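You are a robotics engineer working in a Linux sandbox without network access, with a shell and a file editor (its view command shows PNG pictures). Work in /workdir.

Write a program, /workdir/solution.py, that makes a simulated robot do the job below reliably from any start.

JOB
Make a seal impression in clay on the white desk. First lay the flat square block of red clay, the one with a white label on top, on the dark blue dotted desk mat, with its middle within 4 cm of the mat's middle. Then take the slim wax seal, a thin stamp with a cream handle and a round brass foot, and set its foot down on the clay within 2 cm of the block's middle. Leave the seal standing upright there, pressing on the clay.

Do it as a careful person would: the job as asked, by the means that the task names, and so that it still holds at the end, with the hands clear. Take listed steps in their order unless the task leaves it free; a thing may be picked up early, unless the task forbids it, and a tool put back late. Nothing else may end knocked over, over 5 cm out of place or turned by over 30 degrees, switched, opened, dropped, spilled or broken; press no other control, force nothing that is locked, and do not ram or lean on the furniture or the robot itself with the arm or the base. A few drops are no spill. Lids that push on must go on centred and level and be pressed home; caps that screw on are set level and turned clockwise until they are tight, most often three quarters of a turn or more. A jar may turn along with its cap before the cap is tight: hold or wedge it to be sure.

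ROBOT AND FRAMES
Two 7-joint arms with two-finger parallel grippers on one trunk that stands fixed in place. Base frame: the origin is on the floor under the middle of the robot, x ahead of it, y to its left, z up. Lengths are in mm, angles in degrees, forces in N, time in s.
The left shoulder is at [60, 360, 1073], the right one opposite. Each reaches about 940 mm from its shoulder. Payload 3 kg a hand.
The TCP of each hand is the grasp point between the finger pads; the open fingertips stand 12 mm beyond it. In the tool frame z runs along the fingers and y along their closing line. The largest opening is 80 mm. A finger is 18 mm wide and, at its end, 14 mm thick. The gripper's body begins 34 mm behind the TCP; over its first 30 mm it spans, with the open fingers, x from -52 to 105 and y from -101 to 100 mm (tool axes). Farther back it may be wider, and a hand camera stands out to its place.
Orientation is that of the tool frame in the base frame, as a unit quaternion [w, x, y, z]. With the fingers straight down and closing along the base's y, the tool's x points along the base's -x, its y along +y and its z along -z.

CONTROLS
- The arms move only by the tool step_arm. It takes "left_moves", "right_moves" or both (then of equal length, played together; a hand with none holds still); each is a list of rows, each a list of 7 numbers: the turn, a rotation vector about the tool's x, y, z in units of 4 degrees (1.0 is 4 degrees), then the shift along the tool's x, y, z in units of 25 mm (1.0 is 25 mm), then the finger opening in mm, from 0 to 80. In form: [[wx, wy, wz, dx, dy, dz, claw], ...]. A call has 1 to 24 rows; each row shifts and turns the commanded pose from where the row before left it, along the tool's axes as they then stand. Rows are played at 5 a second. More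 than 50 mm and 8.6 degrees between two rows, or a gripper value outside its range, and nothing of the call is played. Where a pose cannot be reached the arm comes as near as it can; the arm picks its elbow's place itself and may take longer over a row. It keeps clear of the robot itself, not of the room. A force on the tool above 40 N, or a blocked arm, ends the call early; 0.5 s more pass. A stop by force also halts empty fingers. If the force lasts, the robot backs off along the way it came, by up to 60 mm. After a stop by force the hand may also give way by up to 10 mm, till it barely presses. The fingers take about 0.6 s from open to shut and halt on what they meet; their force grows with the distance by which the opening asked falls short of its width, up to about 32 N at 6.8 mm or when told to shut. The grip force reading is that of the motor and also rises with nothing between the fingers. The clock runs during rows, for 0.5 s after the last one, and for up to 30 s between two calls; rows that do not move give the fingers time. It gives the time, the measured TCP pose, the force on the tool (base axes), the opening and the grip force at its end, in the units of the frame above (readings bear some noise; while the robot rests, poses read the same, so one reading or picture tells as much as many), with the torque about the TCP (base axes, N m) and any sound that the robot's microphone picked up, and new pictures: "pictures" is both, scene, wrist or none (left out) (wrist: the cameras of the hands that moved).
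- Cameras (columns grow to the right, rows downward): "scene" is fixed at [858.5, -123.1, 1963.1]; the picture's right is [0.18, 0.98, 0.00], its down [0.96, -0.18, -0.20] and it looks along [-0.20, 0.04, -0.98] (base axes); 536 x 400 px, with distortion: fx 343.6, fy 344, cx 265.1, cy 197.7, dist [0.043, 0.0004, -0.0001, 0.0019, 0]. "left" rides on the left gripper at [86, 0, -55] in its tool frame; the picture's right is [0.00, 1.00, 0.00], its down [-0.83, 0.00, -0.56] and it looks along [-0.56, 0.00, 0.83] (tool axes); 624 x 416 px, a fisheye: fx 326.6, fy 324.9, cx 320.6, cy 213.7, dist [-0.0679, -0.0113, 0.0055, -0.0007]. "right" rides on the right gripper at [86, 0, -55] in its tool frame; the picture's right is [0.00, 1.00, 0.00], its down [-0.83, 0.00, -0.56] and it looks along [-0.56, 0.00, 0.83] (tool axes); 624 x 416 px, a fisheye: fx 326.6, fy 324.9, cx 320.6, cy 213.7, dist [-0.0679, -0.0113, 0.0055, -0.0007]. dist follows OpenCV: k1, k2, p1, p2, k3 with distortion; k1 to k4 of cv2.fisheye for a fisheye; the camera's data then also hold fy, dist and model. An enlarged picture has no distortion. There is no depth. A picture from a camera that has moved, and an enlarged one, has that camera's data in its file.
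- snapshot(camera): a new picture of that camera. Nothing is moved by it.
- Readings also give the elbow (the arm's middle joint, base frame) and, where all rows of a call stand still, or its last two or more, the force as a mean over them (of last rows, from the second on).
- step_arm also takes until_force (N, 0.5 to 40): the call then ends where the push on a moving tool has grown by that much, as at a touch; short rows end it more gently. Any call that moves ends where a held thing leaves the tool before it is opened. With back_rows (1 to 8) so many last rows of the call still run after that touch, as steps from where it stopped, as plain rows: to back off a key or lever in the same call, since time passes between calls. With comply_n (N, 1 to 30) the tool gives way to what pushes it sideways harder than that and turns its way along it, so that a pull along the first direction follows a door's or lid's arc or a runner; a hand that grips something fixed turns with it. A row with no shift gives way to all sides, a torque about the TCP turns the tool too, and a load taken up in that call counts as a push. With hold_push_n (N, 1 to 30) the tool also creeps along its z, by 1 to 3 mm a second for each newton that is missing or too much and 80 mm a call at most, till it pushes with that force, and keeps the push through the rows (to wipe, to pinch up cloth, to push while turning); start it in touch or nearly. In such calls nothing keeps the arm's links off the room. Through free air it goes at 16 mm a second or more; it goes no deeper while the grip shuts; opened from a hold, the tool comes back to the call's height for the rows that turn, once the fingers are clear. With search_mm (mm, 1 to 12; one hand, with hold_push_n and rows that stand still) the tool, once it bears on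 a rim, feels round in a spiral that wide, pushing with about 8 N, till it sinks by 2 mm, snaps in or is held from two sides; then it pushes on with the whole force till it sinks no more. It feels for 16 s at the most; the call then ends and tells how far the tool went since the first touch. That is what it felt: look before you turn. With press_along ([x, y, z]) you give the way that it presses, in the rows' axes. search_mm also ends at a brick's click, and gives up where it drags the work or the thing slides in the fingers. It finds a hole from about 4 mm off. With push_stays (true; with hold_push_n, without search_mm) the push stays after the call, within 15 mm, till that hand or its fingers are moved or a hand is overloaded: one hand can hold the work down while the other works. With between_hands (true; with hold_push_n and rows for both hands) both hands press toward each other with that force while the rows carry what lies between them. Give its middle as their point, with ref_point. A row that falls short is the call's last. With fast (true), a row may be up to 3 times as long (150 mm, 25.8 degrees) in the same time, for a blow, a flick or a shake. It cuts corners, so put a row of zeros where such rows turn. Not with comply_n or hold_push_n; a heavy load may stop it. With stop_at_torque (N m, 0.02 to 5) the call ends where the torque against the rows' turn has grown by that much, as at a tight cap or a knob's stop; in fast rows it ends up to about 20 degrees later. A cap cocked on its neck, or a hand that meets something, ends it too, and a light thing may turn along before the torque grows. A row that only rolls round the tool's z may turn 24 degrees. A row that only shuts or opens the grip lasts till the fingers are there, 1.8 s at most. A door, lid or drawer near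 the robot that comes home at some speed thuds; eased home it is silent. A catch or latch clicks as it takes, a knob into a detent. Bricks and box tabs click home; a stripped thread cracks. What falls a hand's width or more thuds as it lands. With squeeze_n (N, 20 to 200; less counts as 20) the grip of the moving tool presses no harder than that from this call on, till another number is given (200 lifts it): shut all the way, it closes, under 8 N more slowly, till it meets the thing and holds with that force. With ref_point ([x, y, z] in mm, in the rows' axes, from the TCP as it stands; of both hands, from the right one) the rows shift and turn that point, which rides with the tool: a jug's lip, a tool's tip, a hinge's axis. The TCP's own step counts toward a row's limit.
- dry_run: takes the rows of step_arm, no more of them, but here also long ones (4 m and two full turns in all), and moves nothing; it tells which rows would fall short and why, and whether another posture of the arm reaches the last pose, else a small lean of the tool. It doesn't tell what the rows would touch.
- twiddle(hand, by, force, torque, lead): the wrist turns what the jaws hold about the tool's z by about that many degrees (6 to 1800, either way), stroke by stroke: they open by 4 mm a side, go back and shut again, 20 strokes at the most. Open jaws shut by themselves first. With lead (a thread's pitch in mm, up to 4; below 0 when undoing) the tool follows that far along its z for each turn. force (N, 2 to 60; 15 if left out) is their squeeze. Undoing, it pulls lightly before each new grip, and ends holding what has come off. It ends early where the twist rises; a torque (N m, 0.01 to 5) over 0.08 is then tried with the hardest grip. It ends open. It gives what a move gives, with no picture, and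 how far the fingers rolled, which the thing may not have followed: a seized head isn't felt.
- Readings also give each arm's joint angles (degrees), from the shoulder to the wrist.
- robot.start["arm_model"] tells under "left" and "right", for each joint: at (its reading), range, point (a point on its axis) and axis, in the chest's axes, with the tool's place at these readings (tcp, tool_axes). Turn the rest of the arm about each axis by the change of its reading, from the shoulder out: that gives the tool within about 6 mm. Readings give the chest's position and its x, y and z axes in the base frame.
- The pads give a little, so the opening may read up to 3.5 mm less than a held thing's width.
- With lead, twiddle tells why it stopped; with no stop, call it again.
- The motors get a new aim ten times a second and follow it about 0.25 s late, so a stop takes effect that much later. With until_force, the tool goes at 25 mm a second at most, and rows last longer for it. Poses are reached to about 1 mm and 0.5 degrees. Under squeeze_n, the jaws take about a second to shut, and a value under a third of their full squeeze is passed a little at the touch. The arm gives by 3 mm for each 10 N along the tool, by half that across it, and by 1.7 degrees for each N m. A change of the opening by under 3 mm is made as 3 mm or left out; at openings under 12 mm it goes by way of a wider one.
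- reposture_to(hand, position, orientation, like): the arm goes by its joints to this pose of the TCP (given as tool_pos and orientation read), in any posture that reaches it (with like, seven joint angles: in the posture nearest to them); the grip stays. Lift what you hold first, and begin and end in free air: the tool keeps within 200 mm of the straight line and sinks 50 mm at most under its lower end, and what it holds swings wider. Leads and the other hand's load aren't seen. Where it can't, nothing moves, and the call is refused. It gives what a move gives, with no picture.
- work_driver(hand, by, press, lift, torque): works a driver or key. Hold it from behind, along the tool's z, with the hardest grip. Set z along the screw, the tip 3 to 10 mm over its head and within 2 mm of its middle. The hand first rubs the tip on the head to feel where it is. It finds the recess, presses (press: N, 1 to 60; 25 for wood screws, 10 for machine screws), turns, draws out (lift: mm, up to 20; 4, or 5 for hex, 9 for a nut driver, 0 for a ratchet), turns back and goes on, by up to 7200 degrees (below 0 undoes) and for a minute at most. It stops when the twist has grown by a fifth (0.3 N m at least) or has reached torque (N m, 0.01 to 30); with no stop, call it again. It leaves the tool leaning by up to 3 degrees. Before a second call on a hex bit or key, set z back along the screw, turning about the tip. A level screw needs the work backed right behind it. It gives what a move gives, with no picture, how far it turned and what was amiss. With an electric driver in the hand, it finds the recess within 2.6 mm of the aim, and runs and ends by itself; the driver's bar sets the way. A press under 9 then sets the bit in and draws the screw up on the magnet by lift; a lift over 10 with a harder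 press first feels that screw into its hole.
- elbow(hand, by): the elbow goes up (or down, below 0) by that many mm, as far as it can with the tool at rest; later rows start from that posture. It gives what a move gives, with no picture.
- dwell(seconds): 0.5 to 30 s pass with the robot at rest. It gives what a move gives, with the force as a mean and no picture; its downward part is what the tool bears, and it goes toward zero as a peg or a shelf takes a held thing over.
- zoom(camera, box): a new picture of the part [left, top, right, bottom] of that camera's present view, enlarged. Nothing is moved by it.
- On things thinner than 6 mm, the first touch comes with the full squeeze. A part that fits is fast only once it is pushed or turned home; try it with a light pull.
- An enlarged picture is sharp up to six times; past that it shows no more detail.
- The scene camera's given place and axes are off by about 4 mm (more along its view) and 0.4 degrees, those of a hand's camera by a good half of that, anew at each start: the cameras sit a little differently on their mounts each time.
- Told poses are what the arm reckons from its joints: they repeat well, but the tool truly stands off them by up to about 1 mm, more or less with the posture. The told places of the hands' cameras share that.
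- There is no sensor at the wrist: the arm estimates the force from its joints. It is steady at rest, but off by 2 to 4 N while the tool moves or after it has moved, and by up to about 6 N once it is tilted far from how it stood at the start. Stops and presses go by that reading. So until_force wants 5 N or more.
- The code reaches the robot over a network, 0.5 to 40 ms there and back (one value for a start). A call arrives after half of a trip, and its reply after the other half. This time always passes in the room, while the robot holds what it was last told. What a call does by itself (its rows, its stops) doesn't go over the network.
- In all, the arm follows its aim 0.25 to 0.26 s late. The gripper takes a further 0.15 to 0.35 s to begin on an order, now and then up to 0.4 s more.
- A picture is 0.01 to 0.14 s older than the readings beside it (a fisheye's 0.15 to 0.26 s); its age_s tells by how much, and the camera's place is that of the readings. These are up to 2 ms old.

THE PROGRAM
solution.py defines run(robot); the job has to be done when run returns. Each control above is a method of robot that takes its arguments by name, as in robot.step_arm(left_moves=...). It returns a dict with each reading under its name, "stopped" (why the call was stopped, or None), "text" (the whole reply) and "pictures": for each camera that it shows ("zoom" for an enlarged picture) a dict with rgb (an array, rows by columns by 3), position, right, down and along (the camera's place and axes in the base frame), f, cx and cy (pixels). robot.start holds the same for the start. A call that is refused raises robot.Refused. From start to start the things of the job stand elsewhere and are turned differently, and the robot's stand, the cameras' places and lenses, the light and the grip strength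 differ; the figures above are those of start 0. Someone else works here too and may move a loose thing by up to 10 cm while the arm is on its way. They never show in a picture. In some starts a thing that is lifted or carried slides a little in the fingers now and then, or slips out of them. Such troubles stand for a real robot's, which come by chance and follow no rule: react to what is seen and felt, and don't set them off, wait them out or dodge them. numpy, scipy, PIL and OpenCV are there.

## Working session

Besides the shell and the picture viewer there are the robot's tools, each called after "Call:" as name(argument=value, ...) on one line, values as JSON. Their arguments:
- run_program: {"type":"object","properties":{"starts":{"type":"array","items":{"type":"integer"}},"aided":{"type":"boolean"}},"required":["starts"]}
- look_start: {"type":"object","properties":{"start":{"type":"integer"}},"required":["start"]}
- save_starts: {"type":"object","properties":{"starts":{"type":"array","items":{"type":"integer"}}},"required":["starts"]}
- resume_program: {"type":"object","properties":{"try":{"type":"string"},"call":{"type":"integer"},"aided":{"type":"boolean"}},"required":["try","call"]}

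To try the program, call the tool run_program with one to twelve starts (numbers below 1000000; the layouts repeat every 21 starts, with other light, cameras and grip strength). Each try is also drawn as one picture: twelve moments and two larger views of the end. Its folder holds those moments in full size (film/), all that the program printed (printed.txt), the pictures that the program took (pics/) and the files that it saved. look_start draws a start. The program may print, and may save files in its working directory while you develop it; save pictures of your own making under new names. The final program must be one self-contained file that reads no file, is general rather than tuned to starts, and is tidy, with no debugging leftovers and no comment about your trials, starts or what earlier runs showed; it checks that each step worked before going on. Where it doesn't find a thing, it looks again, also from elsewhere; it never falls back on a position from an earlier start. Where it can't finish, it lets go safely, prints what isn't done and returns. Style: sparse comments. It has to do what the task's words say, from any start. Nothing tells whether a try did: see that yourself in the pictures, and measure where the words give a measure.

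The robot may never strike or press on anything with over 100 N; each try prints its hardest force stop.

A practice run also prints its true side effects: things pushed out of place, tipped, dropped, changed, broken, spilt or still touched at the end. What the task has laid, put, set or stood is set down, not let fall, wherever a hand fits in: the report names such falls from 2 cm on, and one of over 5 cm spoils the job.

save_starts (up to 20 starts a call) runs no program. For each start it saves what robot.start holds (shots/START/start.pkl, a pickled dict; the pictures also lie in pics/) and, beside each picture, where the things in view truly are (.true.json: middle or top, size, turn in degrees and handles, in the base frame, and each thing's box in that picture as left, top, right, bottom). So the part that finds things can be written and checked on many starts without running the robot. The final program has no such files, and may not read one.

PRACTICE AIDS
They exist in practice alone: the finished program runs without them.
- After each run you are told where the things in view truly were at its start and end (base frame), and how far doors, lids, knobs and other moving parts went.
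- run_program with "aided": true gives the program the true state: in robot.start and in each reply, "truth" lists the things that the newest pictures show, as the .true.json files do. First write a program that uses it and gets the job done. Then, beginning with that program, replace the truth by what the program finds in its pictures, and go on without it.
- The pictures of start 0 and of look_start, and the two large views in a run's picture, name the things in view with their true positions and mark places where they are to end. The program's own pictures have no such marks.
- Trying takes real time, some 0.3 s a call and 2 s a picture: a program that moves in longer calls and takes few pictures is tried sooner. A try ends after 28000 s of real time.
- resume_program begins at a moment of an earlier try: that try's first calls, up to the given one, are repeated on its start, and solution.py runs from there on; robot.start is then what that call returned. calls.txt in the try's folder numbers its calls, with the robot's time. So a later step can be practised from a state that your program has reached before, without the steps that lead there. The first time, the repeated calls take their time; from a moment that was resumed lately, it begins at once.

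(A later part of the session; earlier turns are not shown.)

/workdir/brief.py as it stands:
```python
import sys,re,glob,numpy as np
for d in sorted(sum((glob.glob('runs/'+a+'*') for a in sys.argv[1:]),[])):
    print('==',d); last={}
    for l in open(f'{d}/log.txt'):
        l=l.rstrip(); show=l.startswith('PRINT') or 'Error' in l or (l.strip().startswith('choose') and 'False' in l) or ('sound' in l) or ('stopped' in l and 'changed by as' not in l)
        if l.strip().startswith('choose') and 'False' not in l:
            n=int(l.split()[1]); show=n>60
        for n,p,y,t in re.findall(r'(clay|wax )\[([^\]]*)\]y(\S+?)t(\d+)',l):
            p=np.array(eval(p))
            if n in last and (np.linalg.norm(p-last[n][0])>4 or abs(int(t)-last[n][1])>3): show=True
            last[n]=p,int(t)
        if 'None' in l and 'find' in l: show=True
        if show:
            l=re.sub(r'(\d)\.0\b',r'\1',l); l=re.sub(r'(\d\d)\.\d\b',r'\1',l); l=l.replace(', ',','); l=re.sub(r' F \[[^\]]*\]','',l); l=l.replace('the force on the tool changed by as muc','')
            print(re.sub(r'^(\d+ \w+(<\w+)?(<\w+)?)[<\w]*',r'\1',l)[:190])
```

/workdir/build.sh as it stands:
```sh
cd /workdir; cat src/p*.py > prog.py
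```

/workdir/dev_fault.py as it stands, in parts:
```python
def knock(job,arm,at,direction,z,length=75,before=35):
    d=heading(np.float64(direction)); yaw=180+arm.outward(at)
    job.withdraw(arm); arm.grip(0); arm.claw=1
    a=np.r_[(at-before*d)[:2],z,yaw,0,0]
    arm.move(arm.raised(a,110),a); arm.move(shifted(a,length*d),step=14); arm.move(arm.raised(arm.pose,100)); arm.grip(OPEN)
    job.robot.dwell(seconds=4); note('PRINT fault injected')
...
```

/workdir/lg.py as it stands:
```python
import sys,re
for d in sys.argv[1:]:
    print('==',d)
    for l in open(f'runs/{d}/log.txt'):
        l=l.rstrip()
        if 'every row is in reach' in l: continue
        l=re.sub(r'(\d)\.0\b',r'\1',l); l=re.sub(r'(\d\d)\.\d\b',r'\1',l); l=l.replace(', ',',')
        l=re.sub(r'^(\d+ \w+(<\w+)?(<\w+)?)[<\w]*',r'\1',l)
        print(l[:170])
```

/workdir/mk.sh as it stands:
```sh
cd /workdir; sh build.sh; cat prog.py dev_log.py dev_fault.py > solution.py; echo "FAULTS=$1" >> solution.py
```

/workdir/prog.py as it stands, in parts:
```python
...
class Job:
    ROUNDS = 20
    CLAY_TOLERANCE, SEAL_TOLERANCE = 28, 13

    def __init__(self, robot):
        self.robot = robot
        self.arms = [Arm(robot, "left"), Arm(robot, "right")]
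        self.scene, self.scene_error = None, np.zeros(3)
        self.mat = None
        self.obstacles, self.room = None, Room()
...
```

```bash
cd /workdir && python brief.py 031
```

```text
== runs/031_start1009
    find_seal None 0
    choose 150 ([877,271,767,109,-25,0],[877,271,767,109,-25,0],285) 0.8
    choose 150 ([877,271,767,109,-25,0],[877,271,767,109,-25,0],285) 0.1
    choose 150 ([876,266,767,109,-25,0],[876,266,767,109,-25,0],280) 0.6
    find_seal None 0
20 move<carry<carry_seal 147 l [663,145,801] [53,-24,0.2] w 12  clay[685,-74,761]y88.0t0 wax [661,143,796]y144.0t90
21 move<feel<withdraw 149 l [663,145,768] [53,-25,0.2] w 12 stopped in row 9 (left hand): h clay[685,-74,761]y88.0t0 wax [662,142,765]y143.0t91
    find_seal None 0
    choose 150 ([663,155,768,54,-10,0],[663,155,768,54,-10,0],132) 0.6
    choose 150 ([663,155,768,54,-10,0],[663,155,768,54,-10,0],132) 0.2
    choose 150 ([667,148,768,53,-10,0],[667,148,768,53,-10,0],125) 0.7
45 move<carry<carry_seal 181 l [662,143,804] [53,-9.9,-0.2] w 0 stopped in row 4 (left hand): the held thing left the tool; the comman clay[685,-74,761]y88.0t0 wax [651,128,765]y142.0t90
PRINT Setback: the thing slipped out of the fingers
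    find_seal None 0
    choose 150 ([653,141,768,53,-10,0],[653,141,768,53,-10,0],112) 0.9
    choose 150 ([653,141,768,53,-10,0],[653,141,768,53,-10,0],112) 0.1
    choose 150 ([655,133,768,52,-10,0],[655,133,768,52,-10,0],106) 0.6
69 move<carry<carry_seal 214 l [646,163,799] [13,-10,0.3] w 13  clay[685,-74,761]y88.0t0 wax [645,163,795]y104.0t90
70 move<feel<withdraw 216 l [646,162,769] [13,-10,-0.1] w 13 stopped in row 8 (left hand): h clay[685,-74,761]y88.0t0 wax [645,163,765]y103.0t90
    find_seal None 0
    choose 151 ([618,165,770,15,45,0],[618,165,770,15,45,0],103) 0.7
    choose 151 ([618,165,770,15,45,0],[618,165,770,15,45,0],103) 0.1
    choose 151 ([625,158,770,14,45,0],[625,158,770,14,45,0],95) 0.7
94 move<carry<carry_seal 252 l [693,161,858] [133,-26,0.4] w 19  clay[685,-74,761]y88.0t0 wax [693,162,836]y-103.0t18
95 move<carry<carry_seal 253 l [677,173,859] [163,-44,0.1] w 19  clay[685,-74,761]y88.0t0 wax [683,172,837]y-71.0t0
96 move<feel<withdraw 256 l [677,172,814] [163,-44,0] w 19 stopped in row 11 (left hand):  clay[685,-74,761]y88.0t0 wax [684,171,793]y-71.0t0
    find_seal None 0
    choose 65 ([682,179,817,163,-15,0],[682,179,817,163,-15,0],143) 0.6
    choose 65 ([682,179,817,163,-15,0],[682,179,817,163,-15,0],143) 0.1
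    choose 65 ([682,172,817,163,-15,0],[682,172,817,163,-15,0],137) 0.7
120 move<carry<carry_seal 289 l [683,-66,860] [145,-15,0.1] w 20  clay[685,-74,761]y88.0t0 wax [684,-67,837]y-88.0t1
122 move<carry<press 291 l [683,-72,860] [145,-15,0.1] w 20  clay[685,-74,761]y88.0t0 wax [684,-73,837]y-89.0t1
123 move<feel<press 293 l [684,-73,832] [145,-15,0.1] w 20 stopped in row 8 (left hand): h clay[685,-74,761]y88.0t0 wax [684,-74,809]y-89.0t1
PRINT Done: the seal stands on the clay.
```

```bash
cd /workdir && sed -i 's/a=np.r_\[(at-before\*d)\[:2\],z,yaw,0,0\]/a=np.r_[(at-before*d)[:2],z,yaw,-30 if z>800 and apart(at,arm.shoulder)>700 else 0,0]/; s/arm.move(arm.raised(a,110),a)/arm.move(arm.raised(a,90,40),a)/; s/arm.move(arm.raised(arm.pose,100)); arm.grip/arm.move(arm.raised(arm.pose,90,50)); arm.grip/' dev_fault.py && sh mk.sh "{895:('topple_start',90),816:('topple_start',0),583:('topple_start',45),825:('topple_start',-60),889:('topple_start',120),599:('topple_start',0),641:('topple_start',180),875:('topple_start',260),529:('topple_start',-90)}"
```

```text
(no output)
```

Call:
run_program(starts=[483,484,488,492,494,497,499,500,490], aided=true)

```text
start 483: the program ran to its end; ended at 585 s after 406 calls; force stops 0; side effects: waxseal tipped; waxseal on the floor; picture: runs/032_start483/film.png
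truly, at the start (base frame, mm): clay block middle [871.0, -327.0, 758.0], turned 29.0 degrees; dotted desk mat middle [633.0, -25.0, 751.0], turned 180.0 degrees; wax seal middle [895.0, 421.0, 790.0], turned 57.0 degrees; sliding window middle [496.0, -936.0, 1087.0], slid to 0.0 (shut 0.0, open 450.0); painted stone middle [185.0, -872.0, 769.0], turned -180.0 degrees; pen case lid middle [640.0, -669.0, 805.0], turned to -0.0 degrees (shut 0.0, open 110.0); fineliner middle [639.0, -655.0, 791.0], turned -177.0 degrees; fineliner middle [640.0, -670.0, 791.0], turned -177.0 degrees; spiral diary middle [630.0, -650.0, 775.0], turned 176.0 degrees; pen case middle [640.0, -670.0, 793.0], turned -177.0 degrees; fineliner middle [641.0, -685.0, 791.0], turned -177.0 degrees; card folder middle [640.0, -650.0, 758.0], turned -178.0 degrees; staple box middle [870.0, -20.0, 794.0], turned 180.0 degrees; stapler arm middle [933.0, 34.0, 792.0], turned to -0.0 degrees (shut 0.0, open 6.0); binder clip middle [933.0, 161.0, 756.0], turned -157.0 degrees; binder clip middle [935.0, 131.0, 756.0], turned 158.0 degrees
truly, at the end (base frame, mm): clay block middle [638.0, -28.0, 761.0], turned 23.0 degrees; dotted desk mat middle [633.0, -25.0, 751.0], turned -180.0 degrees; note pad middle [620.0, -410.0, 774.0], turned 171.0 degrees; order pad middle [640.0, -418.0, 766.0], turned -176.0 degrees; spiral sketchbook middle [635.0, -420.0, 756.0], turned 177.0 degrees; fineliner middle [639.0, -655.0, 791.0], turned -177.0 degrees; spiral diary middle [630.0, -650.0, 775.0], turned 176.0 degrees; pen case lid middle [640.0, -669.0, 805.0], turned to -0.0 degrees (shut 0.0, open 110.0); fineliner middle [640.0, -670.0, 791.0], turned -177.0 degrees; pen case middle [640.0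, -670.0, 793.0], turned -177.0 degrees; card folder middle [640.0, -650.0, 758.0], turned -178.0 degrees; fineliner middle [641.0, -685.0, 791.0], turned -177.0 degrees
truly, parts that move: sliding window slides from 0 (shut) to 450 (open) mm: 0 at the start, 0 to 0 on the way, 0 at the end; pen case lid turns from 0 (shut) to 110 (open) degrees: -0 at the start, -0 to -0 on the way, -0 at the end; stapler arm turns from 0 (shut) to 6 (open) degrees: -0 at the start, -0 to -0 on the way, -0 at the end; clip case lid turns from 0 (shut) to 110 (open) degrees: -0 at the start, -0 to -0 on the way, -0 at the end; desk lamp power button slides from 0 (shut) to 2 (open) mm: -0 at the start, -0 to -0 on the way, -0 at the end
Setback: the seal is not to be seen
Setback: the seal is not to be seen
Setback: the seal is not to be seen
Setback: the seal is not to be seen
Setback: the seal is not to be seen
Setback: the seal is not to be seen
Setback: the seal is not to be seen
Setback: the seal is not to be seen
Setback: the seal is not to be seen
Setback: the seal is not to be seen
Setback: the seal is not to be seen
Setback: the seal is not to be seen
Setback: the seal is not to be seen
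Setback: the seal is not to be seen
Setback: the seal is not to be seen
Setback: the seal is not to be seen
Setback: the seal is not to be seen
Setback: the seal is not to be seen
Setback: the seal is not to be seen
Not done: the seal is not on the clay

start 484: the program ran to its end; ended at 212 s after 131 calls; force stops 0; side effects: none; picture: runs/032_start484/film.png
truly, at the start (base frame, mm): clay block middle [917.0, -340.0, 758.0], turned 90.0 degrees; dotted desk mat middle [683.0, -75.0, 751.0], turned 180.0 degrees; wax seal middle [816.0, 348.0, 790.0], turned -174.0 degrees; painted stone middle [235.0, -922.0, 769.0], turned -180.0 degrees; sliding window middle [546.0, -986.0, 1087.0], slid to 0.0 (shut 0.0, open 450.0); pen case lid middle [690.0, -719.0, 805.0], turned to -0.0 degrees (shut 0.0, open 110.0); binder clip middle [983.0, 111.0, 756.0], turned -157.0 degrees; spiral diary middle [680.0, -700.0, 775.0], turned 176.0 degrees; fineliner middle [689.0, -705.0, 791.0], turned -177.0 degrees; fineliner middle [690.0, -720.0, 791.0], turned -177.0 degrees; pen case middle [690.0, -720.0, 793.0], turned -177.0 degrees; fineliner middle [691.0, -735.0, 791.0], turned -177.0 degrees; binder clip middle [985.0, 81.0, 756.0], turned 158.0 degrees; card folder middle [690.0, -700.0, 758.0], turned -178.0 degrees; staple box middle [920.0, -70.0, 794.0], turned 180.0 degrees; binder clip middle [988.0, 51.0, 756.0], turned 174.0 degrees
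truly, at the end (base frame, mm): clay block middle [689.0, -77.0, 761.0], turned 90.0 degrees; dotted desk mat middle [683.0, -75.0, 751.0], turned 180.0 degrees; wax seal middle [689.0, -76.0, 809.0], turned 163.0 degrees; note pad middle [670.0, -460.0, 774.0], turned 171.0 degrees; order pad middle [690.0, -468.0, 766.0], turned -176.0 degrees; spiral sketchbook middle [685.0, -470.0, 756.0], turned 177.0 degrees; spiral diary middle [680.0, -700.0, 775.0], turned 176.0 degrees; fineliner middle [689.0, -705.0, 791.0], turned -177.0 degrees; pen case lid middle [690.0, -719.0, 805.0], turned to -0.0 degrees (shut 0.0, open 110.0)
truly, parts that move: sliding window slides from 0 (shut) to 450 (open) mm: 0 at the start, 0 to 0 on the way, 0 at the end; pen case lid turns from 0 (shut) to 110 (open) degrees: -0 at the start, -0 to -0 on the way, -0 at the end; clip case lid turns from 0 (shut) to 110 (open) degrees: -0 at the start, -0 to -0 on the way, -0 at the end; stapler arm turns from 0 (shut) to 6 (open) degrees: -0 at the start, -0 to -0 on the way, -0 at the end; desk lamp power button slides from 0 (shut) to 2 (open) mm: -0 at the start, -0 to -0 on the way, -0 at the end
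Done: the seal stands on the clay.

start 488: the program ran to its end; ended at 203 s after 122 calls; force stops 0; side effects: none; picture: runs/032_start488/film.png
truly, at the start (base frame, mm): clay block middle [923.0, -395.0, 758.0], turned -85.0 degrees; dotted desk mat middle [633.0, -125.0, 751.0], turned 180.0 degrees; wax seal middle [583.0, 262.0, 790.0], turned -9.0 degrees; note pad middle [620.0, -510.0, 774.0], turned 171.0 degrees; order pad middle [640.0, -518.0, 766.0], turned -176.0 degrees; spiral sketchbook middle [635.0, -520.0, 756.0], turned 177.0 degrees; binder clip middle [935.0, 31.0, 756.0], turned 158.0 degrees; binder clip middle [938.0, 1.0, 756.0], turned 174.0 degrees; clip case lid middle [980.0, 36.0, 771.0], turned to -0.0 degrees (shut 0.0, open 110.0); staple box middle [870.0, -120.0, 794.0], turned 180.0 degrees; stapler arm middle [933.0, -66.0, 792.0], turned to -0.0 degrees (shut 0.0, open 6.0); binder clip middle [980.0, 35.0, 756.0], turned -176.0 degrees; clip case middle [980.0, 35.0, 759.0], turned -175.0 degrees; fineliner middle [639.0, -755.0, 791.0], turned -177.0 degrees; spiral diary middle [630.0, -750.0, 775.0], turned 176.0 degrees; pen case lid middle [640.0, -769.0, 805.0], turned to -0.0 degrees (shut 0.0, open 110.0)
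truly, at the end (base frame, mm): clay block middle [637.0, -118.0, 761.0], turned -85.0 degrees; dotted desk mat middle [633.0, -125.0, 751.0], turned 180.0 degrees; wax seal middle [639.0, -119.0, 809.0], turned -93.0 degrees; note pad middle [620.0, -510.0, 774.0], turned 171.0 degrees; order pad middle [640.0, -518.0, 766.0], turned -176.0 degrees; spiral sketchbook middle [635.0, -520.0, 756.0], turned 177.0 degrees
truly, parts that move: clip case lid turns from 0 (shut) to 110 (open) degrees: -0 at the start, -0 to -0 on the way, -0 at the end; stapler arm turns from 0 (shut) to 6 (open) degrees: -0 at the start, -0 to -0 on the way, -0 at the end; pen case lid turns from 0 (shut) to 110 (open) degrees: -0 at the start, -0 to -0 on the way, -0 at the end
Done: the seal stands on the clay.

start 492: the program ran to its end; ended at 197 s after 121 calls; force stops 0; side effects: none; picture: runs/032_start492/film.png
truly, at the start (base frame, mm): clay block middle [840.0, -388.0, 758.0], turned 109.0 degrees; dotted desk mat middle [633.0, -125.0, 751.0], turned 180.0 degrees; wax seal middle [825.0, 261.0, 790.0], turned 122.0 degrees; note pad middle [620.0, -510.0, 774.0], turned 171.0 degrees; order pad middle [640.0, -518.0, 766.0], turned -176.0 degrees; spiral sketchbook middle [635.0, -520.0, 756.0], turned 177.0 degrees
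truly, at the end (base frame, mm): clay block middle [635.0, -127.0, 761.0], turned 108.0 degrees; dotted desk mat middle [633.0, -125.0, 751.0], turned 180.0 degrees; wax seal middle [637.0, -128.0, 809.0], turned 159.0 degrees; note pad middle [620.0, -510.0, 774.0], turned 171.0 degrees; order pad middle [640.0, -518.0, 766.0], turned -176.0 degrees; spiral sketchbook middle [635.0, -520.0, 756.0], turned 177.0 degrees
truly, parts that move: clip case lid turns from 0 (shut) to 110 (open) degrees: -0 at the start, -0 to -0 on the way, -0 at the end; stapler arm turns from 0 (shut) to 6 (open) degrees: -0 at the start, -0 to -0 on the way, -0 at the end; pen case lid turns from 0 (shut) to 110 (open) degrees: -0 at the start, -0 to -0 on the way, -0 at the end; desk lamp power button slides from 0 (shut) to 2 (open) mm: -0 at the start, -0 to -0 on the way, -0 at the end
Done: the seal stands on the clay.

start 494: the program ran to its end; ended at 566 s after 399 calls; force stops 0; side effects: waxseal tipped; waxseal on the floor; picture: runs/032_start494/film.png
truly, at the start (base frame, mm): clay block middle [845.0, -284.0, 758.0], turned 28.0 degrees; dotted desk mat middle [633.0, -25.0, 751.0], turned 180.0 degrees; wax seal middle [889.0, 390.0, 790.0], turned -16.0 degrees; sliding window middle [496.0, -937.0, 1087.0], slid to 0.0 (shut 0.0, open 450.0); pen case lid middle [640.0, -670.0, 805.0], turned to -0.0 degrees (shut 0.0, open 110.0); painted stone middle [185.0, -872.0, 769.0], turned 180.0 degrees; fineliner middle [639.0, -655.0, 791.0], turned -177.0 degrees; fineliner middle [640.0, -670.0, 791.0], turned -177.0 degrees; fineliner middle [641.0, -685.0, 791.0], turned -177.0 degrees; pen case middle [640.0, -670.0, 793.0],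 turned -177.0 degrees; spiral diary middle [630.0, -650.0, 775.0], turned 176.0 degrees; card folder middle [640.0, -650.0, 758.0], turned -178.0 degrees; market leaflet middle [-40.0, -812.0, 883.0], its own corners [[20.0, -782.0, 797.0], [-100.0, -782.0, 797.0], [-100.0, -819.0, 976.0], [20.0, -819.0, 976.0]], 21% lying open
truly, at the end (base frame, mm): clay block middle [637.0, -31.0, 761.0], turned 28.0 degrees; dotted desk mat middle [633.0, -25.0, 751.0], turned 180.0 degrees; wax seal middle [605.0, 863.0, 12.0], turned 172.0 degrees; note pad middle [620.0, -410.0, 774.0], turned 171.0 degrees; order pad middle [640.0, -418.0, 766.0], turned -176.0 degrees; spiral sketchbook middle [635.0, -420.0, 756.0], turned 177.0 degrees; fineliner middle [639.0, -655.0, 791.0], turned -177.0 degrees; spiral diary middle [630.0, -650.0, 775.0], turned 176.0 degrees; pen case lid middle [640.0, -670.0, 805.0], turned to -0.0 degrees (shut 0.0, open 110.0); fineliner middle [640.0, -670.0, 791.0], turned -177.0 degrees; pen case middle [640.0, -670.0, 793.0], turned -177.0 degrees; card folder middle [640.0, -650.0, 758.0], turned -178.0 degrees; fineliner middle [641.0, -685.0, 791.0], turned -177.0 degrees
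truly, parts that move: sliding window slides from 0 (shut) to 450 (open) mm: 0 at the start, 0 to 0 on the way, 0 at the end; pen case lid turns from 0 (shut) to 110 (open) degrees: -0 at the start, -0 to -0 on the way, -0 at the end; clip case lid turns from 0 (shut) to 110 (open) degrees: -0 at the start, -0 to -0 on the way, -0 at the end; stapler arm turns from 0 (shut) to 6 (open) degrees: -0 at the start, -0 to -0 on the way, -0 at the end
Setback: the seal is not to be seen
Setback: the seal is not to be seen
Setback: the seal is not to be seen
Setback: the seal is not to be seen
Setback: the seal is not to be seen
Setback: the seal is not to be seen
Setback: the seal is not to be seen
Setback: the seal is not to be seen
Setback: the seal is not to be seen
Setback: the seal is not to be seen
Setback: the seal is not to be seen
Setback: the seal is not to be seen
Setback: the seal is not to be seen
Setback: the seal is not to be seen
Setback: the seal is not to be seen
Setback: the seal is not to be seen
Setback: the seal is not to be seen
Setback: the seal is not to be seen
Setback: the seal is not to be seen
Not done: the seal is not on the clay

start 497: the program ran to its end; ended at 196 s after 122 calls; force stops 0; side effects: none; picture: runs/032_start497/film.png
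truly, at the start (base frame, mm): clay block middle [893.0, -433.0, 758.0], turned 18.0 degrees; dotted desk mat middle [683.0, -75.0, 751.0], turned 180.0 degrees; wax seal middle [599.0, 313.0, 790.0], turned 54.0 degrees; note pad middle [670.0, -460.0, 774.0], turned 171.0 degrees; order pad middle [690.0, -468.0, 766.0], turned -176.0 degrees; spiral sketchbook middle [685.0, -470.0, 756.0], turned 177.0 degrees; fineliner middle [689.0, -705.0, 791.0], turned -177.0 degrees; spiral diary middle [680.0, -700.0, 775.0], turned 176.0 degrees; pen case lid middle [690.0, -719.0, 805.0], turned to -0.0 degrees (shut 0.0, open 110.0); fineliner middle [690.0, -720.0, 791.0], turned -177.0 degrees; pen case middle [690.0, -720.0, 793.0], turned -177.0 degrees; card folder middle [690.0, -700.0, 758.0], turned -178.0 degrees; fineliner middle [691.0, -735.0, 791.0], turned -177.0 degrees
truly, at the end (base frame, mm): clay block middle [686.0, -80.0, 761.0], turned 18.0 degrees; dotted desk mat middle [683.0, -75.0, 751.0], turned 180.0 degrees; wax seal middle [687.0, -80.0, 809.0], turned 19.0 degrees; note pad middle [670.0, -460.0, 774.0], turned 171.0 degrees; order pad middle [690.0, -468.0, 766.0], turned -176.0 degrees; spiral sketchbook middle [685.0, -470.0, 756.0], turned 177.0 degrees; spiral diary middle [680.0, -700.0, 775.0], turned 176.0 degrees; fineliner middle [689.0, -705.0, 791.0], turned -177.0 degrees; pen case lid middle [690.0, -719.0, 805.0], turned to -0.0 degrees (shut 0.0, open 110.0)
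truly, parts that move: pen case lid turns from 0 (shut) to 110 (open) degrees: -0 at the start, -0 to -0 on the way, -0 at the end; desk lamp power button slides from 0 (shut) to 2 (open) mm: -0 at the start, -0 to -0 on the way, -0 at the end; stapler arm turns from 0 (shut) to 6 (open) degrees: -0 at the start, -0 to -0 on the way, -0 at the end; clip case lid turns from 0 (shut) to 110 (open) degrees: -0 at the start, -0 to -0 on the way, -0 at the end
Done: the seal stands on the clay.

start 499: the program ran to its end; ended at 206 s after 125 calls; force stops 0; side effects: none; picture: runs/032_start499/film.png
truly, at the start (base frame, mm): clay block middle [899.0, -423.0, 758.0], turned -54.0 degrees; dotted desk mat middle [633.0, -125.0, 751.0], turned 180.0 degrees; wax seal middle [641.0, 261.0, 790.0], turned 149.0 degrees; note pad middle [620.0, -510.0, 774.0], turned 171.0 degrees; order pad middle [640.0, -518.0, 766.0], turned -176.0 degrees; spiral sketchbook middle [635.0, -520.0, 756.0], turned 177.0 degrees
truly, at the end (base frame, mm): clay block middle [638.0, -123.0, 761.0], turned -54.0 degrees; dotted desk mat middle [633.0, -125.0, 751.0], turned -180.0 degrees; wax seal middle [637.0, -122.0, 809.0], turned -74.0 degrees; note pad middle [620.0, -510.0, 774.0], turned 171.0 degrees; order pad middle [640.0, -518.0, 766.0], turned -176.0 degrees; spiral sketchbook middle [635.0, -520.0, 756.0], turned 177.0 degrees
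truly, parts that move: clip case lid turns from 0 (shut) to 110 (open) degrees: -0 at the start, -0 to -0 on the way, -0 at the end; stapler arm turns from 0 (shut) to 6 (open) degrees: -0 at the start, -0 to -0 on the way, -0 at the end; pen case lid turns from 0 (shut) to 110 (open) degrees: -0 at the start, -0 to -0 on the way, -0 at the end; desk lamp power button slides from 0 (shut) to 2 (open) mm: -0 at the start, -0 to -0 on the way, -0 at the end
Setback: the thing slipped out of the fingers
Done: the seal stands on the clay.

start 500: the program ran to its end; ended at 332 s after 217 calls; force stops 0; side effects: none; picture: runs/032_start500/film.png
truly, at the start (base frame, mm): clay block middle [833.0, -470.0, 758.0], turned 104.0 degrees; dotted desk mat middle [633.0, -125.0, 751.0], turned 180.0 degrees; wax seal middle [875.0, 277.0, 790.0], turned 148.0 degrees; sliding window middle [496.0, -1036.0, 1087.0], slid to 0.0 (shut 0.0, open 450.0); painted stone middle [185.0, -972.0, 769.0], turned -180.0 degrees; market leaflet middle [-40.0, -912.0, 883.0], its own corners [[20.0, -882.0, 797.0], [-100.0, -882.0, 797.0], [-100.0, -919.0, 976.0], [20.0, -919.0, 976.0]], 21% lying open; pen case lid middle [640.0, -769.0, 805.0], turned to -0.0 degrees (shut 0.0, open 110.0); fineliner middle [639.0, -755.0, 791.0], turned -177.0 degrees; spiral diary middle [630.0, -750.0, 775.0], turned 176.0 degrees; fineliner middle [640.0, -770.0, 791.0], turned -177.0 degrees; pen case middle [640.0, -770.0, 793.0], turned -177.0 degrees; fineliner middle [641.0, -785.0, 791.0], turned -177.0 degrees
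truly, at the end (base frame, mm): clay block middle [637.0, -123.0, 761.0], turned 109.0 degrees; dotted desk mat middle [633.0, -125.0, 751.0], turned 180.0 degrees; wax seal middle [635.0, -121.0, 809.0], turned 130.0 degrees; note pad middle [620.0, -510.0, 774.0], turned 171.0 degrees; order pad middle [640.0, -518.0, 766.0], turned -176.0 degrees; spiral sketchbook middle [635.0, -520.0, 756.0], turned 177.0 degrees
truly, parts that move: sliding window slides from 0 (shut) to 450 (open) mm: 0 at the start, 0 to 0 on the way, 0 at the end; pen case lid turns from 0 (shut) to 110 (open) degrees: -0 at the start, -0 to -0 on the way, -0 at the end; clip case lid turns from 0 (shut) to 110 (open) degrees: -0 at the start, -0 to -0 on the way, -0 at the end; stapler arm turns from 0 (shut) to 6 (open) degrees: -0 at the start, -0 to -0 on the way, -0 at the end; desk lamp power button slides from 0 (shut) to 2 (open) mm: -0 at the start, -0 to -0 on the way, -0 at the end
Setback: the thing slipped out of the fingers
Setback: the thing slipped out of the fingers
Setback: the thing slipped out of the fingers
Setback: the thing slipped out of the fingers
Setback: the thing slipped out of the fingers
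Setback: the thing slipped out of the fingers
Done: the seal stands on the clay.

start 490: the program ran to its end; ended at 229 s after 143 calls; force stops 0; side effects: none; picture: runs/032_start490/film.png
truly, at the start (base frame, mm): clay block middle [885.0, -343.0, 758.0], turned -48.0 degrees; dotted desk mat middle [633.0, -75.0, 751.0], turned 180.0 degrees; wax seal middle [529.0, 292.0, 790.0], turned -24.0 degrees; note pad middle [620.0, -460.0, 774.0], turned 171.0 degrees; order pad middle [640.0, -468.0, 766.0], turned -176.0 degrees; spiral sketchbook middle [635.0, -470.0, 756.0], turned 177.0 degrees; fineliner middle [639.0, -705.0, 791.0], turned -177.0 degrees; binder clip middle [933.0, 110.0, 756.0], turned -158.0 degrees; spiral diary middle [630.0, -700.0, 775.0], turned 176.0 degrees; pen case lid middle [640.0, -720.0, 805.0], turned to -0.0 degrees (shut 0.0, open 110.0); binder clip middle [935.0, 80.0, 756.0], turned 158.0 degrees; fineliner middle [640.0, -720.0, 791.0], turned -177.0 degrees; pen case middle [640.0, -720.0, 793.0], turned -177.0 degrees; card folder middle [640.0, -700.0, 758.0], turned -178.0 degrees; staple box middle [870.0, -70.0, 794.0], turned 180.0 degrees; binder clip middle [938.0, 50.0, 756.0], turned 174.0 degrees
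truly, at the end (base frame, mm): clay block middle [633.0, -77.0, 761.0], turned -44.0 degrees; dotted desk mat middle [633.0, -75.0, 751.0], turned 180.0 degrees; wax seal middle [632.0, -75.0, 809.0], turned -94.0 degrees; note pad middle [620.0, -460.0, 774.0], turned 171.0 degrees; order pad middle [640.0, -468.0, 766.0], turned -176.0 degrees; spiral sketchbook middle [635.0, -470.0, 756.0], turned 177.0 degrees; fineliner middle [639.0, -705.0, 791.0], turned -177.0 degrees; spiral diary middle [630.0, -700.0, 775.0], turned 176.0 degrees; pen case lid middle [640.0, -720.0, 805.0], turned to -0.0 degrees (shut 0.0, open 110.0); fineliner middle [640.0, -720.0, 791.0], turned -177.0 degrees; pen case middle [640.0, -720.0, 793.0], turned -177.0 degrees; card folder middle [640.0, -700.0, 758.0], turned -178.0 degrees; fineliner middle [640.0, -735.0, 791.0], turned -177.0 degrees
truly, parts that move: pen case lid turns from 0 (shut) to 110 (open) degrees: -0 at the start, -0 to -0 on the way, -0 at the end; stapler arm turns from 0 (shut) to 6 (open) degrees: -0 at the start, -0 to -0 on the way, -0 at the end; clip case lid turns from 0 (shut) to 110 (open) degrees: -0 at the start, -0 to -0 on the way, -0 at the end
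Done: the seal stands on the clay.
```

```bash
cd /workdir && python lg.py 032_start483 | head -12 | cut -c1-200; python lg.py 032_start494 | head -9| cut -c1-200; grep -h -B2 "left the tool\|the held thing le" runs/032_start500/log.txt runs/032_start499/log.txt | cut -c1-290
```

```text
== 032_start483
1 move<travel<withdraw 3 l [460,380,990] [180,0,0.1] F [-0.2,0.1,-0.1] w 80  clay[871,-327,758]y29.0t0 wax [895,421,790]y57.0t0
2 grip<knock<prepare 5 l [460,380,990] [180,-0,-0] F [-0.4,0.2,-0.2] w 0  clay[871,-327,758]y29.0t0 wax [895,421,790]y57.0t0
3 move<knock<prepare 8.6 l [894,384,824] [184,-30,-0.1] F [-0.8,2.2,-2.2] w 0  clay[871,-327,758]y29.0t0 wax [895,421,790]y57.0t0
4 move<knock<prepare 10 l [895,436,825] [184,-30,0.1] F [-2.1,3,-1.4] w 0  clay[871,-327,758]y29.0t0 wax [926,544,214]y3.0t23
5 move<knock<prepare 11 l [845,432,915] [184,-30,-0] F [-2.3,2.7,-2] w 0  clay[871,-327,758]y29.0t0 wax [895,538,12]y126.0t90
6 grip<knock<prepare 12 l [845,431,915] [184,-30,-0] F [-2.2,2.7,-1.9] w 79  clay[871,-327,758]y29.0t0 wax [895,538,12]y126.0t90
7 knock<prepare dwell clay[871,-327,758]y29.0t0 wax [895,538,12]y126.0t90
PRINT fault injected
8 move<travel<withdraw 21 l [460,381,991] [179,0.3,0.2] F [0.6,0.7,-0.7] w 79  clay[871,-327,758]y29.0t0 wax [895,538,12]y126.0t90
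9 move<travel<withdraw 24 r [461,-379,990] [180,-0,0] F [-0.7,-2.3,0.1] w 80  clay[871,-327,758]y29.0t0 wax [895,538,12]y126.0t90
10 locate_mat snapshot clay[871,-327,758]y29.0t0 wax [895,538,12]y126.0t90
== 032_start494
1 move<travel<withdraw 2.2 l [459,380,990] [180,-0,0.1] F [-0.9,-1.3,-1.7] w 80  clay[845,-284,758]y28.0t0 wax [889,390,790]y-16.0t0
2 grip<knock<prepare 5.1 l [459,380,990] [180,0.1,0] F [-1.1,-1.3,-1.7] w 0.4  clay[845,-284,758]y28.0t0 wax [889,390,790]y-16.0t0
3 move<knock<prepare 8.7 l [906,360,827] [182,-30,-0.1] F [-0.3,0.6,1.1] w 0.4  clay[845,-284,758]y28.0t0 wax [889,390,790]y-16.0t0
4 move<knock<prepare 10 l [881,402,823] [182,-30,-0.1] F [0.3,1.8,2.3] w 0.4  clay[845,-284,758]y28.0t0 wax [850,689,128]y-134.0t17
5 move<knock<prepare 11 l [832,400,911] [182,-30,-0.1] F [0.1,-0.1,0.6] w 0.4  clay[845,-284,758]y28.0t0 wax [610,863,12]y172.0t90
6 grip<knock<prepare 12 l [831,400,913] [182,-30,-0] F [-0.5,0.6,3] w 80  clay[845,-284,758]y28.0t0 wax [605,863,12]y172.0t90
7 knock<prepare dwell clay[845,-284,758]y28.0t0 wax [605,863,12]y172.0t90
PRINT fault injected
31 reaches<choose<choose<lay_clay every row is in reach
    choose 81 ([635.3, -122.3, 784.3, 374.4, 10.1, -0.2], [635.3, -122.3, 784.3, 374.4, 10.1, -0.2], 17.8) 0.6
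32 move<carry<lay_clay 69.4 r [835.8, -354.9, 784.6] [14.3, 10.1, -0.4] F [0.5, 1.1, 0.4] w 40.5 stopped in row 7 (right hand): the held thing left the tool; the comma clay[836.0, -400.0, 758.0]y107.0t0 wax [878.0, 231.0, 762.0]y-176.0t90 
--
48 reaches<choose<choose<lay_clay every row is in reach
    choose 81 ([634.9, -121.8, 786.1, 376.8, 17.9, -0.1], [634.9, -121.8, 786.1, 376.8, 17.9, -0.1], 31.4) 0.2
49 move<carry<lay_clay 92.6 r [800.8, -303.5, 785.6] [17.2, 17.9, -0.3] F [-0.4, -0.1, -1.6] w 40.1 stopped in row 7 (right hand): the held thing left the tool; the comma clay[821.0, -342.0, 758.0]y109.0t0 wax [878.0, 231.0, 762.0]y-176.0t90 
--
65 reaches<choose<choose<lay_clay every row is in reach
    choose 81 ([634.2, -122.1, 786.6, 378.9, 22.2, -0.3], [634.2, -122.1, 786.6, 378.9, 22.2, -0.3], 38.3) 0.4
66 move<carry<lay_clay 116.5 r [696.6, -193.8, 787.5] [18.6, 22.2, -0.1] F [0.9, -0.1, 0.1] w 28.3 stopped in row 11 (right hand): the held thing left the tool; the comm clay[730.0, -234.0, 761.0]y109.0t0 wax [878.0, 231.0, 762.0]y-176.0t90 
--
107 reaches<choose<choose<carry_seal<move_seal every row is in reach
    choose 37 ([862.4, 222.5, 813.2, 107.3, -25.1, -0.1], [600.6, 113.8, 758.2, 7.1, -25.1, -0.1], 143.0) 0.1
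108 move<carry<carry_seal<move_seal 173.1 l [854.9, 219.2, 813.9] [101.7, -25.4, -0.3] F [1.7, 0.8, -1.2] w 0.0 stopped in row 6 (left hand): the held thing left the tool; the comman clay[637.0, -123.0, 761.0]y109.0t0 wax [882.0, 182.0, 762.0]y-164.0t90 
--
131 reaches<choose<choose<carry_seal<move_seal every row is in reach
    choose 37 ([866.1, 173.0, 812.7, 117.3, -25.0, 0.1], [603.8, 103.2, 757.7, 27.1, -25.0, 0.1], 112.9) 0.1
132 move<carry<carry_seal<move_seal 207.1 l [820.5, 160.3, 811.9] [80.2, -24.8, 0.0] F [1.2, 0.5, -0.1] w 5.1 stopped in row 11 (left hand): the held thing left the tool; the comma clay[637.0, -123.0, 761.0]y109.0t0 wax [838.0, 123.0, 762.0]y179.0t90 
--
181 reaches<choose<choose<carry_seal<move_seal every row is in reach
    choose 44 ([574.7, 111.0, 801.1, 8.1, 44.8, 0.3], [629.0, 119.7, 816.7, 157.1, -45.2, 0.0], 178.9) 0.2
182 move<carry<carry_seal<move_seal 283.2 l [641.5, 88.7, 852.7] [102.8, -12.0, 0.1] F [1.3, -0.2, -2.1] w 8.6 stopped in row 20 (left hand): the held thing left the tool; the comma clay[637.0, -123.0, 761.0]y109.0t0 wax [632.0, 71.0, 793.0]y143.0t1 
--
58 reaches<choose<choose<carry_seal<move_seal every row is in reach
    choose 44 ([572.5, 247.4, 809.3, -1.3, 44.9, -0.1], [635.4, 118.4, 816.8, 157.2, -45.1, 0.0], 160.9) 0.5
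59 move<carry<carry_seal<move_seal 109.5 l [600.7, 146.3, 830.7] [47.8, 17.1, -0.3] F [0.1, 1.2, 3.1] w 2.8 stopped in row 16 (left hand): the held thing left the tool; the comma clay[638.0, -122.0, 761.0]y-54.0t0 wax [572.0, 158.0, 763.0]y133.0t88 Traceback (most recent call last):
  File "/workdir/lg.py", line 9, in <module>
    print(l[:170])
    ~~~~~^^^^^^^^^
BrokenPipeError: [Errno 32] Broken pipe
Traceback (most recent call last):
  File "/workdir/lg.py", line 9, in <module>
    print(l[:170])
    ~~~~~^^^^^^^^^
BrokenPipeError: [Errno 32] Broken pipe
```

```bash
cd /workdir && sed -i 's/ROUNDS = 20/ROUNDS = 30/' src/p6_job.py && sh build.sh && cat prog.py dev_log.py > solution.py; python brief.py 032_start484 032_start492 032_start490 | grep -v "choose\|find_seal None"
```

```text
== runs/032_start484
4 move<knock<prepare 9.9 l [830,348,824] [179,-29,0.4] w 0  clay[917,-340,758]y90.0t0 wax [864,338,762]y-102.0t90
PRINT fault injected
25 move<close_in<lay_clay 56 r [907,-340,806] [0.2,21,-0.3] w 79  clay[884,-391,758]y90.0t0 wax [863,338,762]y-101.0t90
26 look<close_in<lay_clay 57 r [907,-340,806] [0.2,21,-0.3] w 79  clay[871,-411,758]y91.0t0 wax [863,338,762]y-101.0t90
    find_clay None 0
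42 move<carry<lay_clay 78 r [689,-77,784] [360,22,0.2] w 55  clay[688,-77,775]y90.0t0 wax [863,338,762]y-101.0t90
43 move<feel<lay_clay 80 r [690,-77,770] [359,22,0.1] w 55 stopped in row 5 (right hand):  clay[689,-77,761]y90.0t0 wax [863,338,762]y-101.0t90
67 move<carry<carry_seal 116 l [763,288,812] [26,-10,-0.4] w 12  clay[689,-77,761]y90.0t0 wax [762,287,808]y118.0t90
68 move<carry<carry_seal 119 l [656,156,800] [12,-10,-0.5] w 12  clay[689,-77,761]y90.0t0 wax [654,155,796]y104.0t90
69 move<feel<withdraw 121 l [655,155,768] [12,-10,-0.6] w 12 stopped in row 8 (left hand): h clay[689,-77,761]y90.0t0 wax [654,154,765]y104.0t90
93 move<carry<carry_seal 157 l [697,152,857] [132,-26,-0.2] w 18  clay[689,-77,761]y90.0t0 wax [697,152,836]y151.0t18
94 move<carry<carry_seal 158 l [680,164,859] [162,-45,-0.3] w 18  clay[689,-77,761]y90.0t0 wax [686,162,839]y180.0t1
95 move<feel<withdraw 161 l [681,165,813] [162,-45,-0.3] w 18 stopped in row 11 (left hand):  clay[689,-77,761]y90.0t0 wax [688,162,793]y180.0t0
119 move<carry<carry_seal 195 l [691,-72,860] [145,-14,0] w 21  clay[689,-77,761]y90.0t0 wax [692,-74,837]y163.0t0
122 move<feel<press 199 l [687,-75,832] [145,-14,0] w 20 stopped in row 8 (left hand): h clay[689,-77,761]y90.0t0 wax [688,-77,809]y163.0t0
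PRINT Done: the seal stands on the clay.
== runs/032_start490
4 move<knock<prepare 9.4 l [528,276,825] [171,-0,0.1] w 0  clay[885,-343,758]y-48.0t0 wax [563,248,764]y-162.0t88
PRINT fault injected
25 move<close_in<lay_clay 52 r [876,-345,805] [313,17,-0.2] w 80  clay[935,-379,758]y-45.0t0 wax [561,248,763]y-162.0t88
26 look<close_in<lay_clay 53 r [876,-344,805] [313,17,0] w 80  clay[965,-401,758]y-44.0t0 wax [561,248,763]y-162.0t88
    find_clay None 0.1
40 move<slide<lay_clay 72 r [882,-332,780] [9.9,40,-0.8] w 79  clay[899,-379,758]y-44.0t0 wax [561,248,763]y-162.0t88
55 move<carry<lay_clay 97 r [632,-76,787] [316,22,-0.1] w 55  clay[633,-77,778]y-44.0t0 wax [561,248,763]y-162.0t88
56 move<feel<lay_clay 99 r [633,-76,770] [316,21,-0.1] w 55 stopped in row 6 (right hand):  clay[633,-77,761]y-44.0t0 wax [561,248,763]y-162.0t88
78 grip<take<move_seal 130 l [563,250,766] [109,-9.9,0.2] w 12  clay[633,-77,761]y-44.0t0 wax [565,249,764]y-160.0t88
80 move<carry<carry_seal 135 l [598,156,800] [10,-9.9,0.1] w 12  clay[633,-77,761]y-44.0t0 wax [596,156,798]y101.0t88
81 move<feel<withdraw 137 l [597,155,767] [10,-9.9,0.1] w 12 stopped in row 9 (left hand): h clay[633,-77,761]y-44.0t0 wax [595,155,765]y101.0t90
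83 grip<withdraw 140 l [597,156,767] [10,-9.9,0.1] w 80  clay[633,-77,761]y-44.0t0 wax [594,159,765]y101.0t90
105 move<carry<carry_seal 173 l [643,149,857] [126,-24,-0.2] w 18  clay[633,-77,761]y-44.0t0 wax [641,151,836]y-111.0t21
106 move<carry<carry_seal 175 l [626,165,859] [160,-45,-0.3] w 18  clay[633,-77,761]y-44.0t0 wax [632,162,839]y-75.0t2
107 move<feel<withdraw 178 l [626,165,813] [160,-45,-0.2] w 18 stopped in row 11 (left hand):  clay[633,-77,761]y-44.0t0 wax [632,163,793]y-75.0t1
131 move<carry<carry_seal 212 l [633,-77,860] [142,-15,-0.1] w 20  clay[633,-77,761]y-44.0t0 wax [634,-78,837]y-94.0t1
133 move<carry<press 214 l [631,-74,859] [142,-15,-0] w 20  clay[633,-77,761]y-44.0t0 wax [632,-75,836]y-94.0t1
134 move<feel<press 216 l [631,-75,831] [142,-15,-0] w 20 stopped in row 8 (left hand): h clay[633,-77,761]y-44.0t0 wax [632,-76,809]y-94.0t0
PRINT Done: the seal stands on the clay.
== runs/032_start492
4 move<knock<prepare 11 l [832,248,824] [172,-30,-0.2] w 0.3  clay[840,-388,758]y109.0t0 wax [838,212,762]y-164.0t90
PRINT fault injected
32 move<carry<lay_clay 65 r [636,-126,785] [18,18,-0] w 55  clay[635,-127,775]y108.0t0 wax [838,212,762]y-164.0t90
33 move<feel<lay_clay 67 r [634,-125,770] [18,18,0.1] w 55 stopped in row 5 (right hand):  clay[634,-126,761]y108.0t0 wax [838,212,762]y-164.0t90
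    find_clay None 0
57 move<carry<carry_seal 103 l [632,131,800] [6.5,-10,0.1] w 11  clay[635,-127,761]y108.0t0 wax [627,132,796]y97.0t90
58 move<carry<carry_seal 104 l [601,107,801] [6.5,-10,0.1] w 11  clay[635,-127,761]y108.0t0 wax [596,107,797]y97.0t90
59 move<feel<withdraw 106 l [601,107,769] [6.5,-10,0.1] w 11 stopped in row 8 (left hand): h clay[635,-127,761]y108.0t0 wax [596,107,765]y98.0t90
    find_clay None 0
83 move<carry<carry_seal 142 l [645,99,858] [127,-26,0.4] w 18  clay[635,-127,761]y108.0t0 wax [647,101,839]y146.0t19
84 move<carry<carry_seal 144 l [631,113,859] [157,-44,0] w 18  clay[635,-127,761]y108.0t0 wax [638,112,841]y175.0t1
85 move<feel<withdraw 146 l [631,113,811] [157,-44,0.1] w 18 stopped in row 11 (left hand):  clay[635,-127,761]y108.0t0 wax [638,112,793]y175.0t1
    find_clay None 0
109 move<carry<carry_seal 181 l [636,-127,860] [140,-14,-0.1] w 21  clay[635,-127,761]y108.0t0 wax [639,-129,836]y159.0t1
112 move<feel<press 185 l [636,-127,832] [140,-14,-0.1] w 21 stopped in row 8 (left hand): h clay[635,-127,761]y108.0t0 wax [638,-128,809]y159.0t1
PRINT Done: the seal stands on the clay.
```

Call:
run_program(starts=[1003,1006], aided=true)

```text
start 1003: the program ran to its end; ended at 106 s after 67 calls; force stops 0; side effects: none; picture: runs/033_start1003/film.png
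truly, at the start (base frame, mm): clay block middle [899.0, -423.0, 758.0], turned -54.0 degrees; dotted desk mat middle [633.0, -125.0, 751.0], turned 180.0 degrees; wax seal middle [641.0, 261.0, 790.0], turned 149.0 degrees; note pad middle [620.0, -510.0, 774.0], turned 171.0 degrees; order pad middle [640.0, -518.0, 766.0], turned -176.0 degrees; spiral sketchbook middle [635.0, -520.0, 756.0], turned 177.0 degrees; binder clip middle [935.0, 31.0, 756.0], turned 158.0 degrees; staple box middle [870.0, -120.0, 794.0], turned 180.0 degrees; binder clip middle [938.0, 1.0, 756.0], turned 174.0 degrees; stapler arm middle [933.0, -66.0, 792.0], turned to -0.0 degrees (shut 0.0, open 6.0); clip case lid middle [980.0, 36.0, 771.0], turned to -0.0 degrees (shut 0.0, open 110.0); binder clip middle [980.0, 35.0, 756.0], turned -176.0 degrees; clip case middle [980.0, 35.0, 759.0], turned -175.0 degrees; binder clip middle [983.0, 5.0, 756.0], turned -160.0 degrees; stapler middle [940.0, -65.0, 765.0], turned -84.0 degrees
truly, at the end (base frame, mm): clay block middle [638.0, -121.0, 761.0], turned -54.0 degrees; dotted desk mat middle [633.0, -125.0, 751.0], turned -180.0 degrees; wax seal middle [639.0, -120.0, 809.0], turned 118.0 degrees; note pad middle [620.0, -510.0, 774.0], turned 171.0 degrees; order pad middle [640.0, -518.0, 766.0], turned -176.0 degrees; spiral sketchbook middle [635.0, -520.0, 756.0], turned 177.0 degrees
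truly, parts that move: stapler arm turns from 0 (shut) to 6 (open) degrees: -0 at the start, -0 to -0 on the way, -0 at the end; clip case lid turns from 0 (shut) to 110 (open) degrees: -0 at the start, -0 to -0 on the way, -0 at the end; pen case lid turns from 0 (shut) to 110 (open) degrees: -0 at the start, -0 to -0 on the way, -0 at the end; desk lamp power button slides from 0 (shut) to 2 (open) mm: -0 at the start, -0 to -0 on the way, -0 at the end
Done: the seal stands on the clay.

start 1006: the program ran to its end; ended at 104 s after 66 calls; force stops 0; side effects: none; picture: runs/033_start1006/film.png
truly, at the start (base frame, mm): clay block middle [884.0, -347.0, 758.0], turned 155.0 degrees; dotted desk mat middle [633.0, -25.0, 751.0], turned 180.0 degrees; wax seal middle [614.0, 333.0, 790.0], turned -139.0 degrees; note pad middle [620.0, -410.0, 774.0], turned 171.0 degrees; order pad middle [640.0, -418.0, 766.0], turned -176.0 degrees; spiral sketchbook middle [635.0, -420.0, 756.0], turned 177.0 degrees; staple box middle [870.0, -20.0, 794.0], turned 180.0 degrees; stapler arm middle [933.0, 34.0, 792.0], turned to -0.0 degrees (shut 0.0, open 6.0); fineliner middle [639.0, -655.0, 791.0], turned -177.0 degrees; pen case lid middle [640.0, -669.0, 805.0], turned to -0.0 degrees (shut 0.0, open 110.0); spiral diary middle [630.0, -650.0, 775.0], turned 176.0 degrees; binder clip middle [933.0, 161.0, 756.0], turned -157.0 degrees; binder clip middle [935.0, 131.0, 756.0], turned 158.0 degrees; binder clip middle [938.0, 101.0, 756.0], turned 174.0 degrees; fineliner middle [640.0, -670.0, 791.0], turned -177.0 degrees; pen case middle [640.0, -670.0, 793.0], turned -177.0 degrees
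truly, at the end (base frame, mm): clay block middle [638.0, -21.0, 761.0], turned 155.0 degrees; dotted desk mat middle [633.0, -25.0, 751.0], turned 180.0 degrees; wax seal middle [637.0, -20.0, 809.0], turned -176.0 degrees; note pad middle [620.0, -410.0, 774.0], turned 171.0 degrees; order pad middle [640.0, -418.0, 766.0], turned -176.0 degrees; spiral sketchbook middle [635.0, -420.0, 756.0], turned 177.0 degrees; fineliner middle [639.0, -655.0, 791.0], turned -177.0 degrees; spiral diary middle [630.0, -650.0, 775.0], turned 176.0 degrees; pen case lid middle [640.0, -669.0, 805.0], turned to -0.0 degrees (shut 0.0, open 110.0); fineliner middle [640.0, -670.0, 791.0], turned -177.0 degrees; pen case middle [640.0, -670.0, 793.0], turned -177.0 degrees; card folder middle [640.0, -650.0, 758.0], turned -178.0 degrees; fineliner middle [641.0, -685.0, 791.0], turned -177.0 degrees
truly, parts that move: stapler arm turns from 0 (shut) to 6 (open) degrees: -0 at the start, -0 to -0 on the way, -0 at the end; pen case lid turns from 0 (shut) to 110 (open) degrees: -0 at the start, -0 to -0 on the way, -0 at the end; desk lamp power button slides from 0 (shut) to 2 (open) mm: -0 at the start, -0 to -0 on the way, -0 at the end; clip case lid turns from 0 (shut) to 110 (open) degrees: -0 at the start, -0 to -0 on the way, -0 at the end
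Done: the seal stands on the clay.
```

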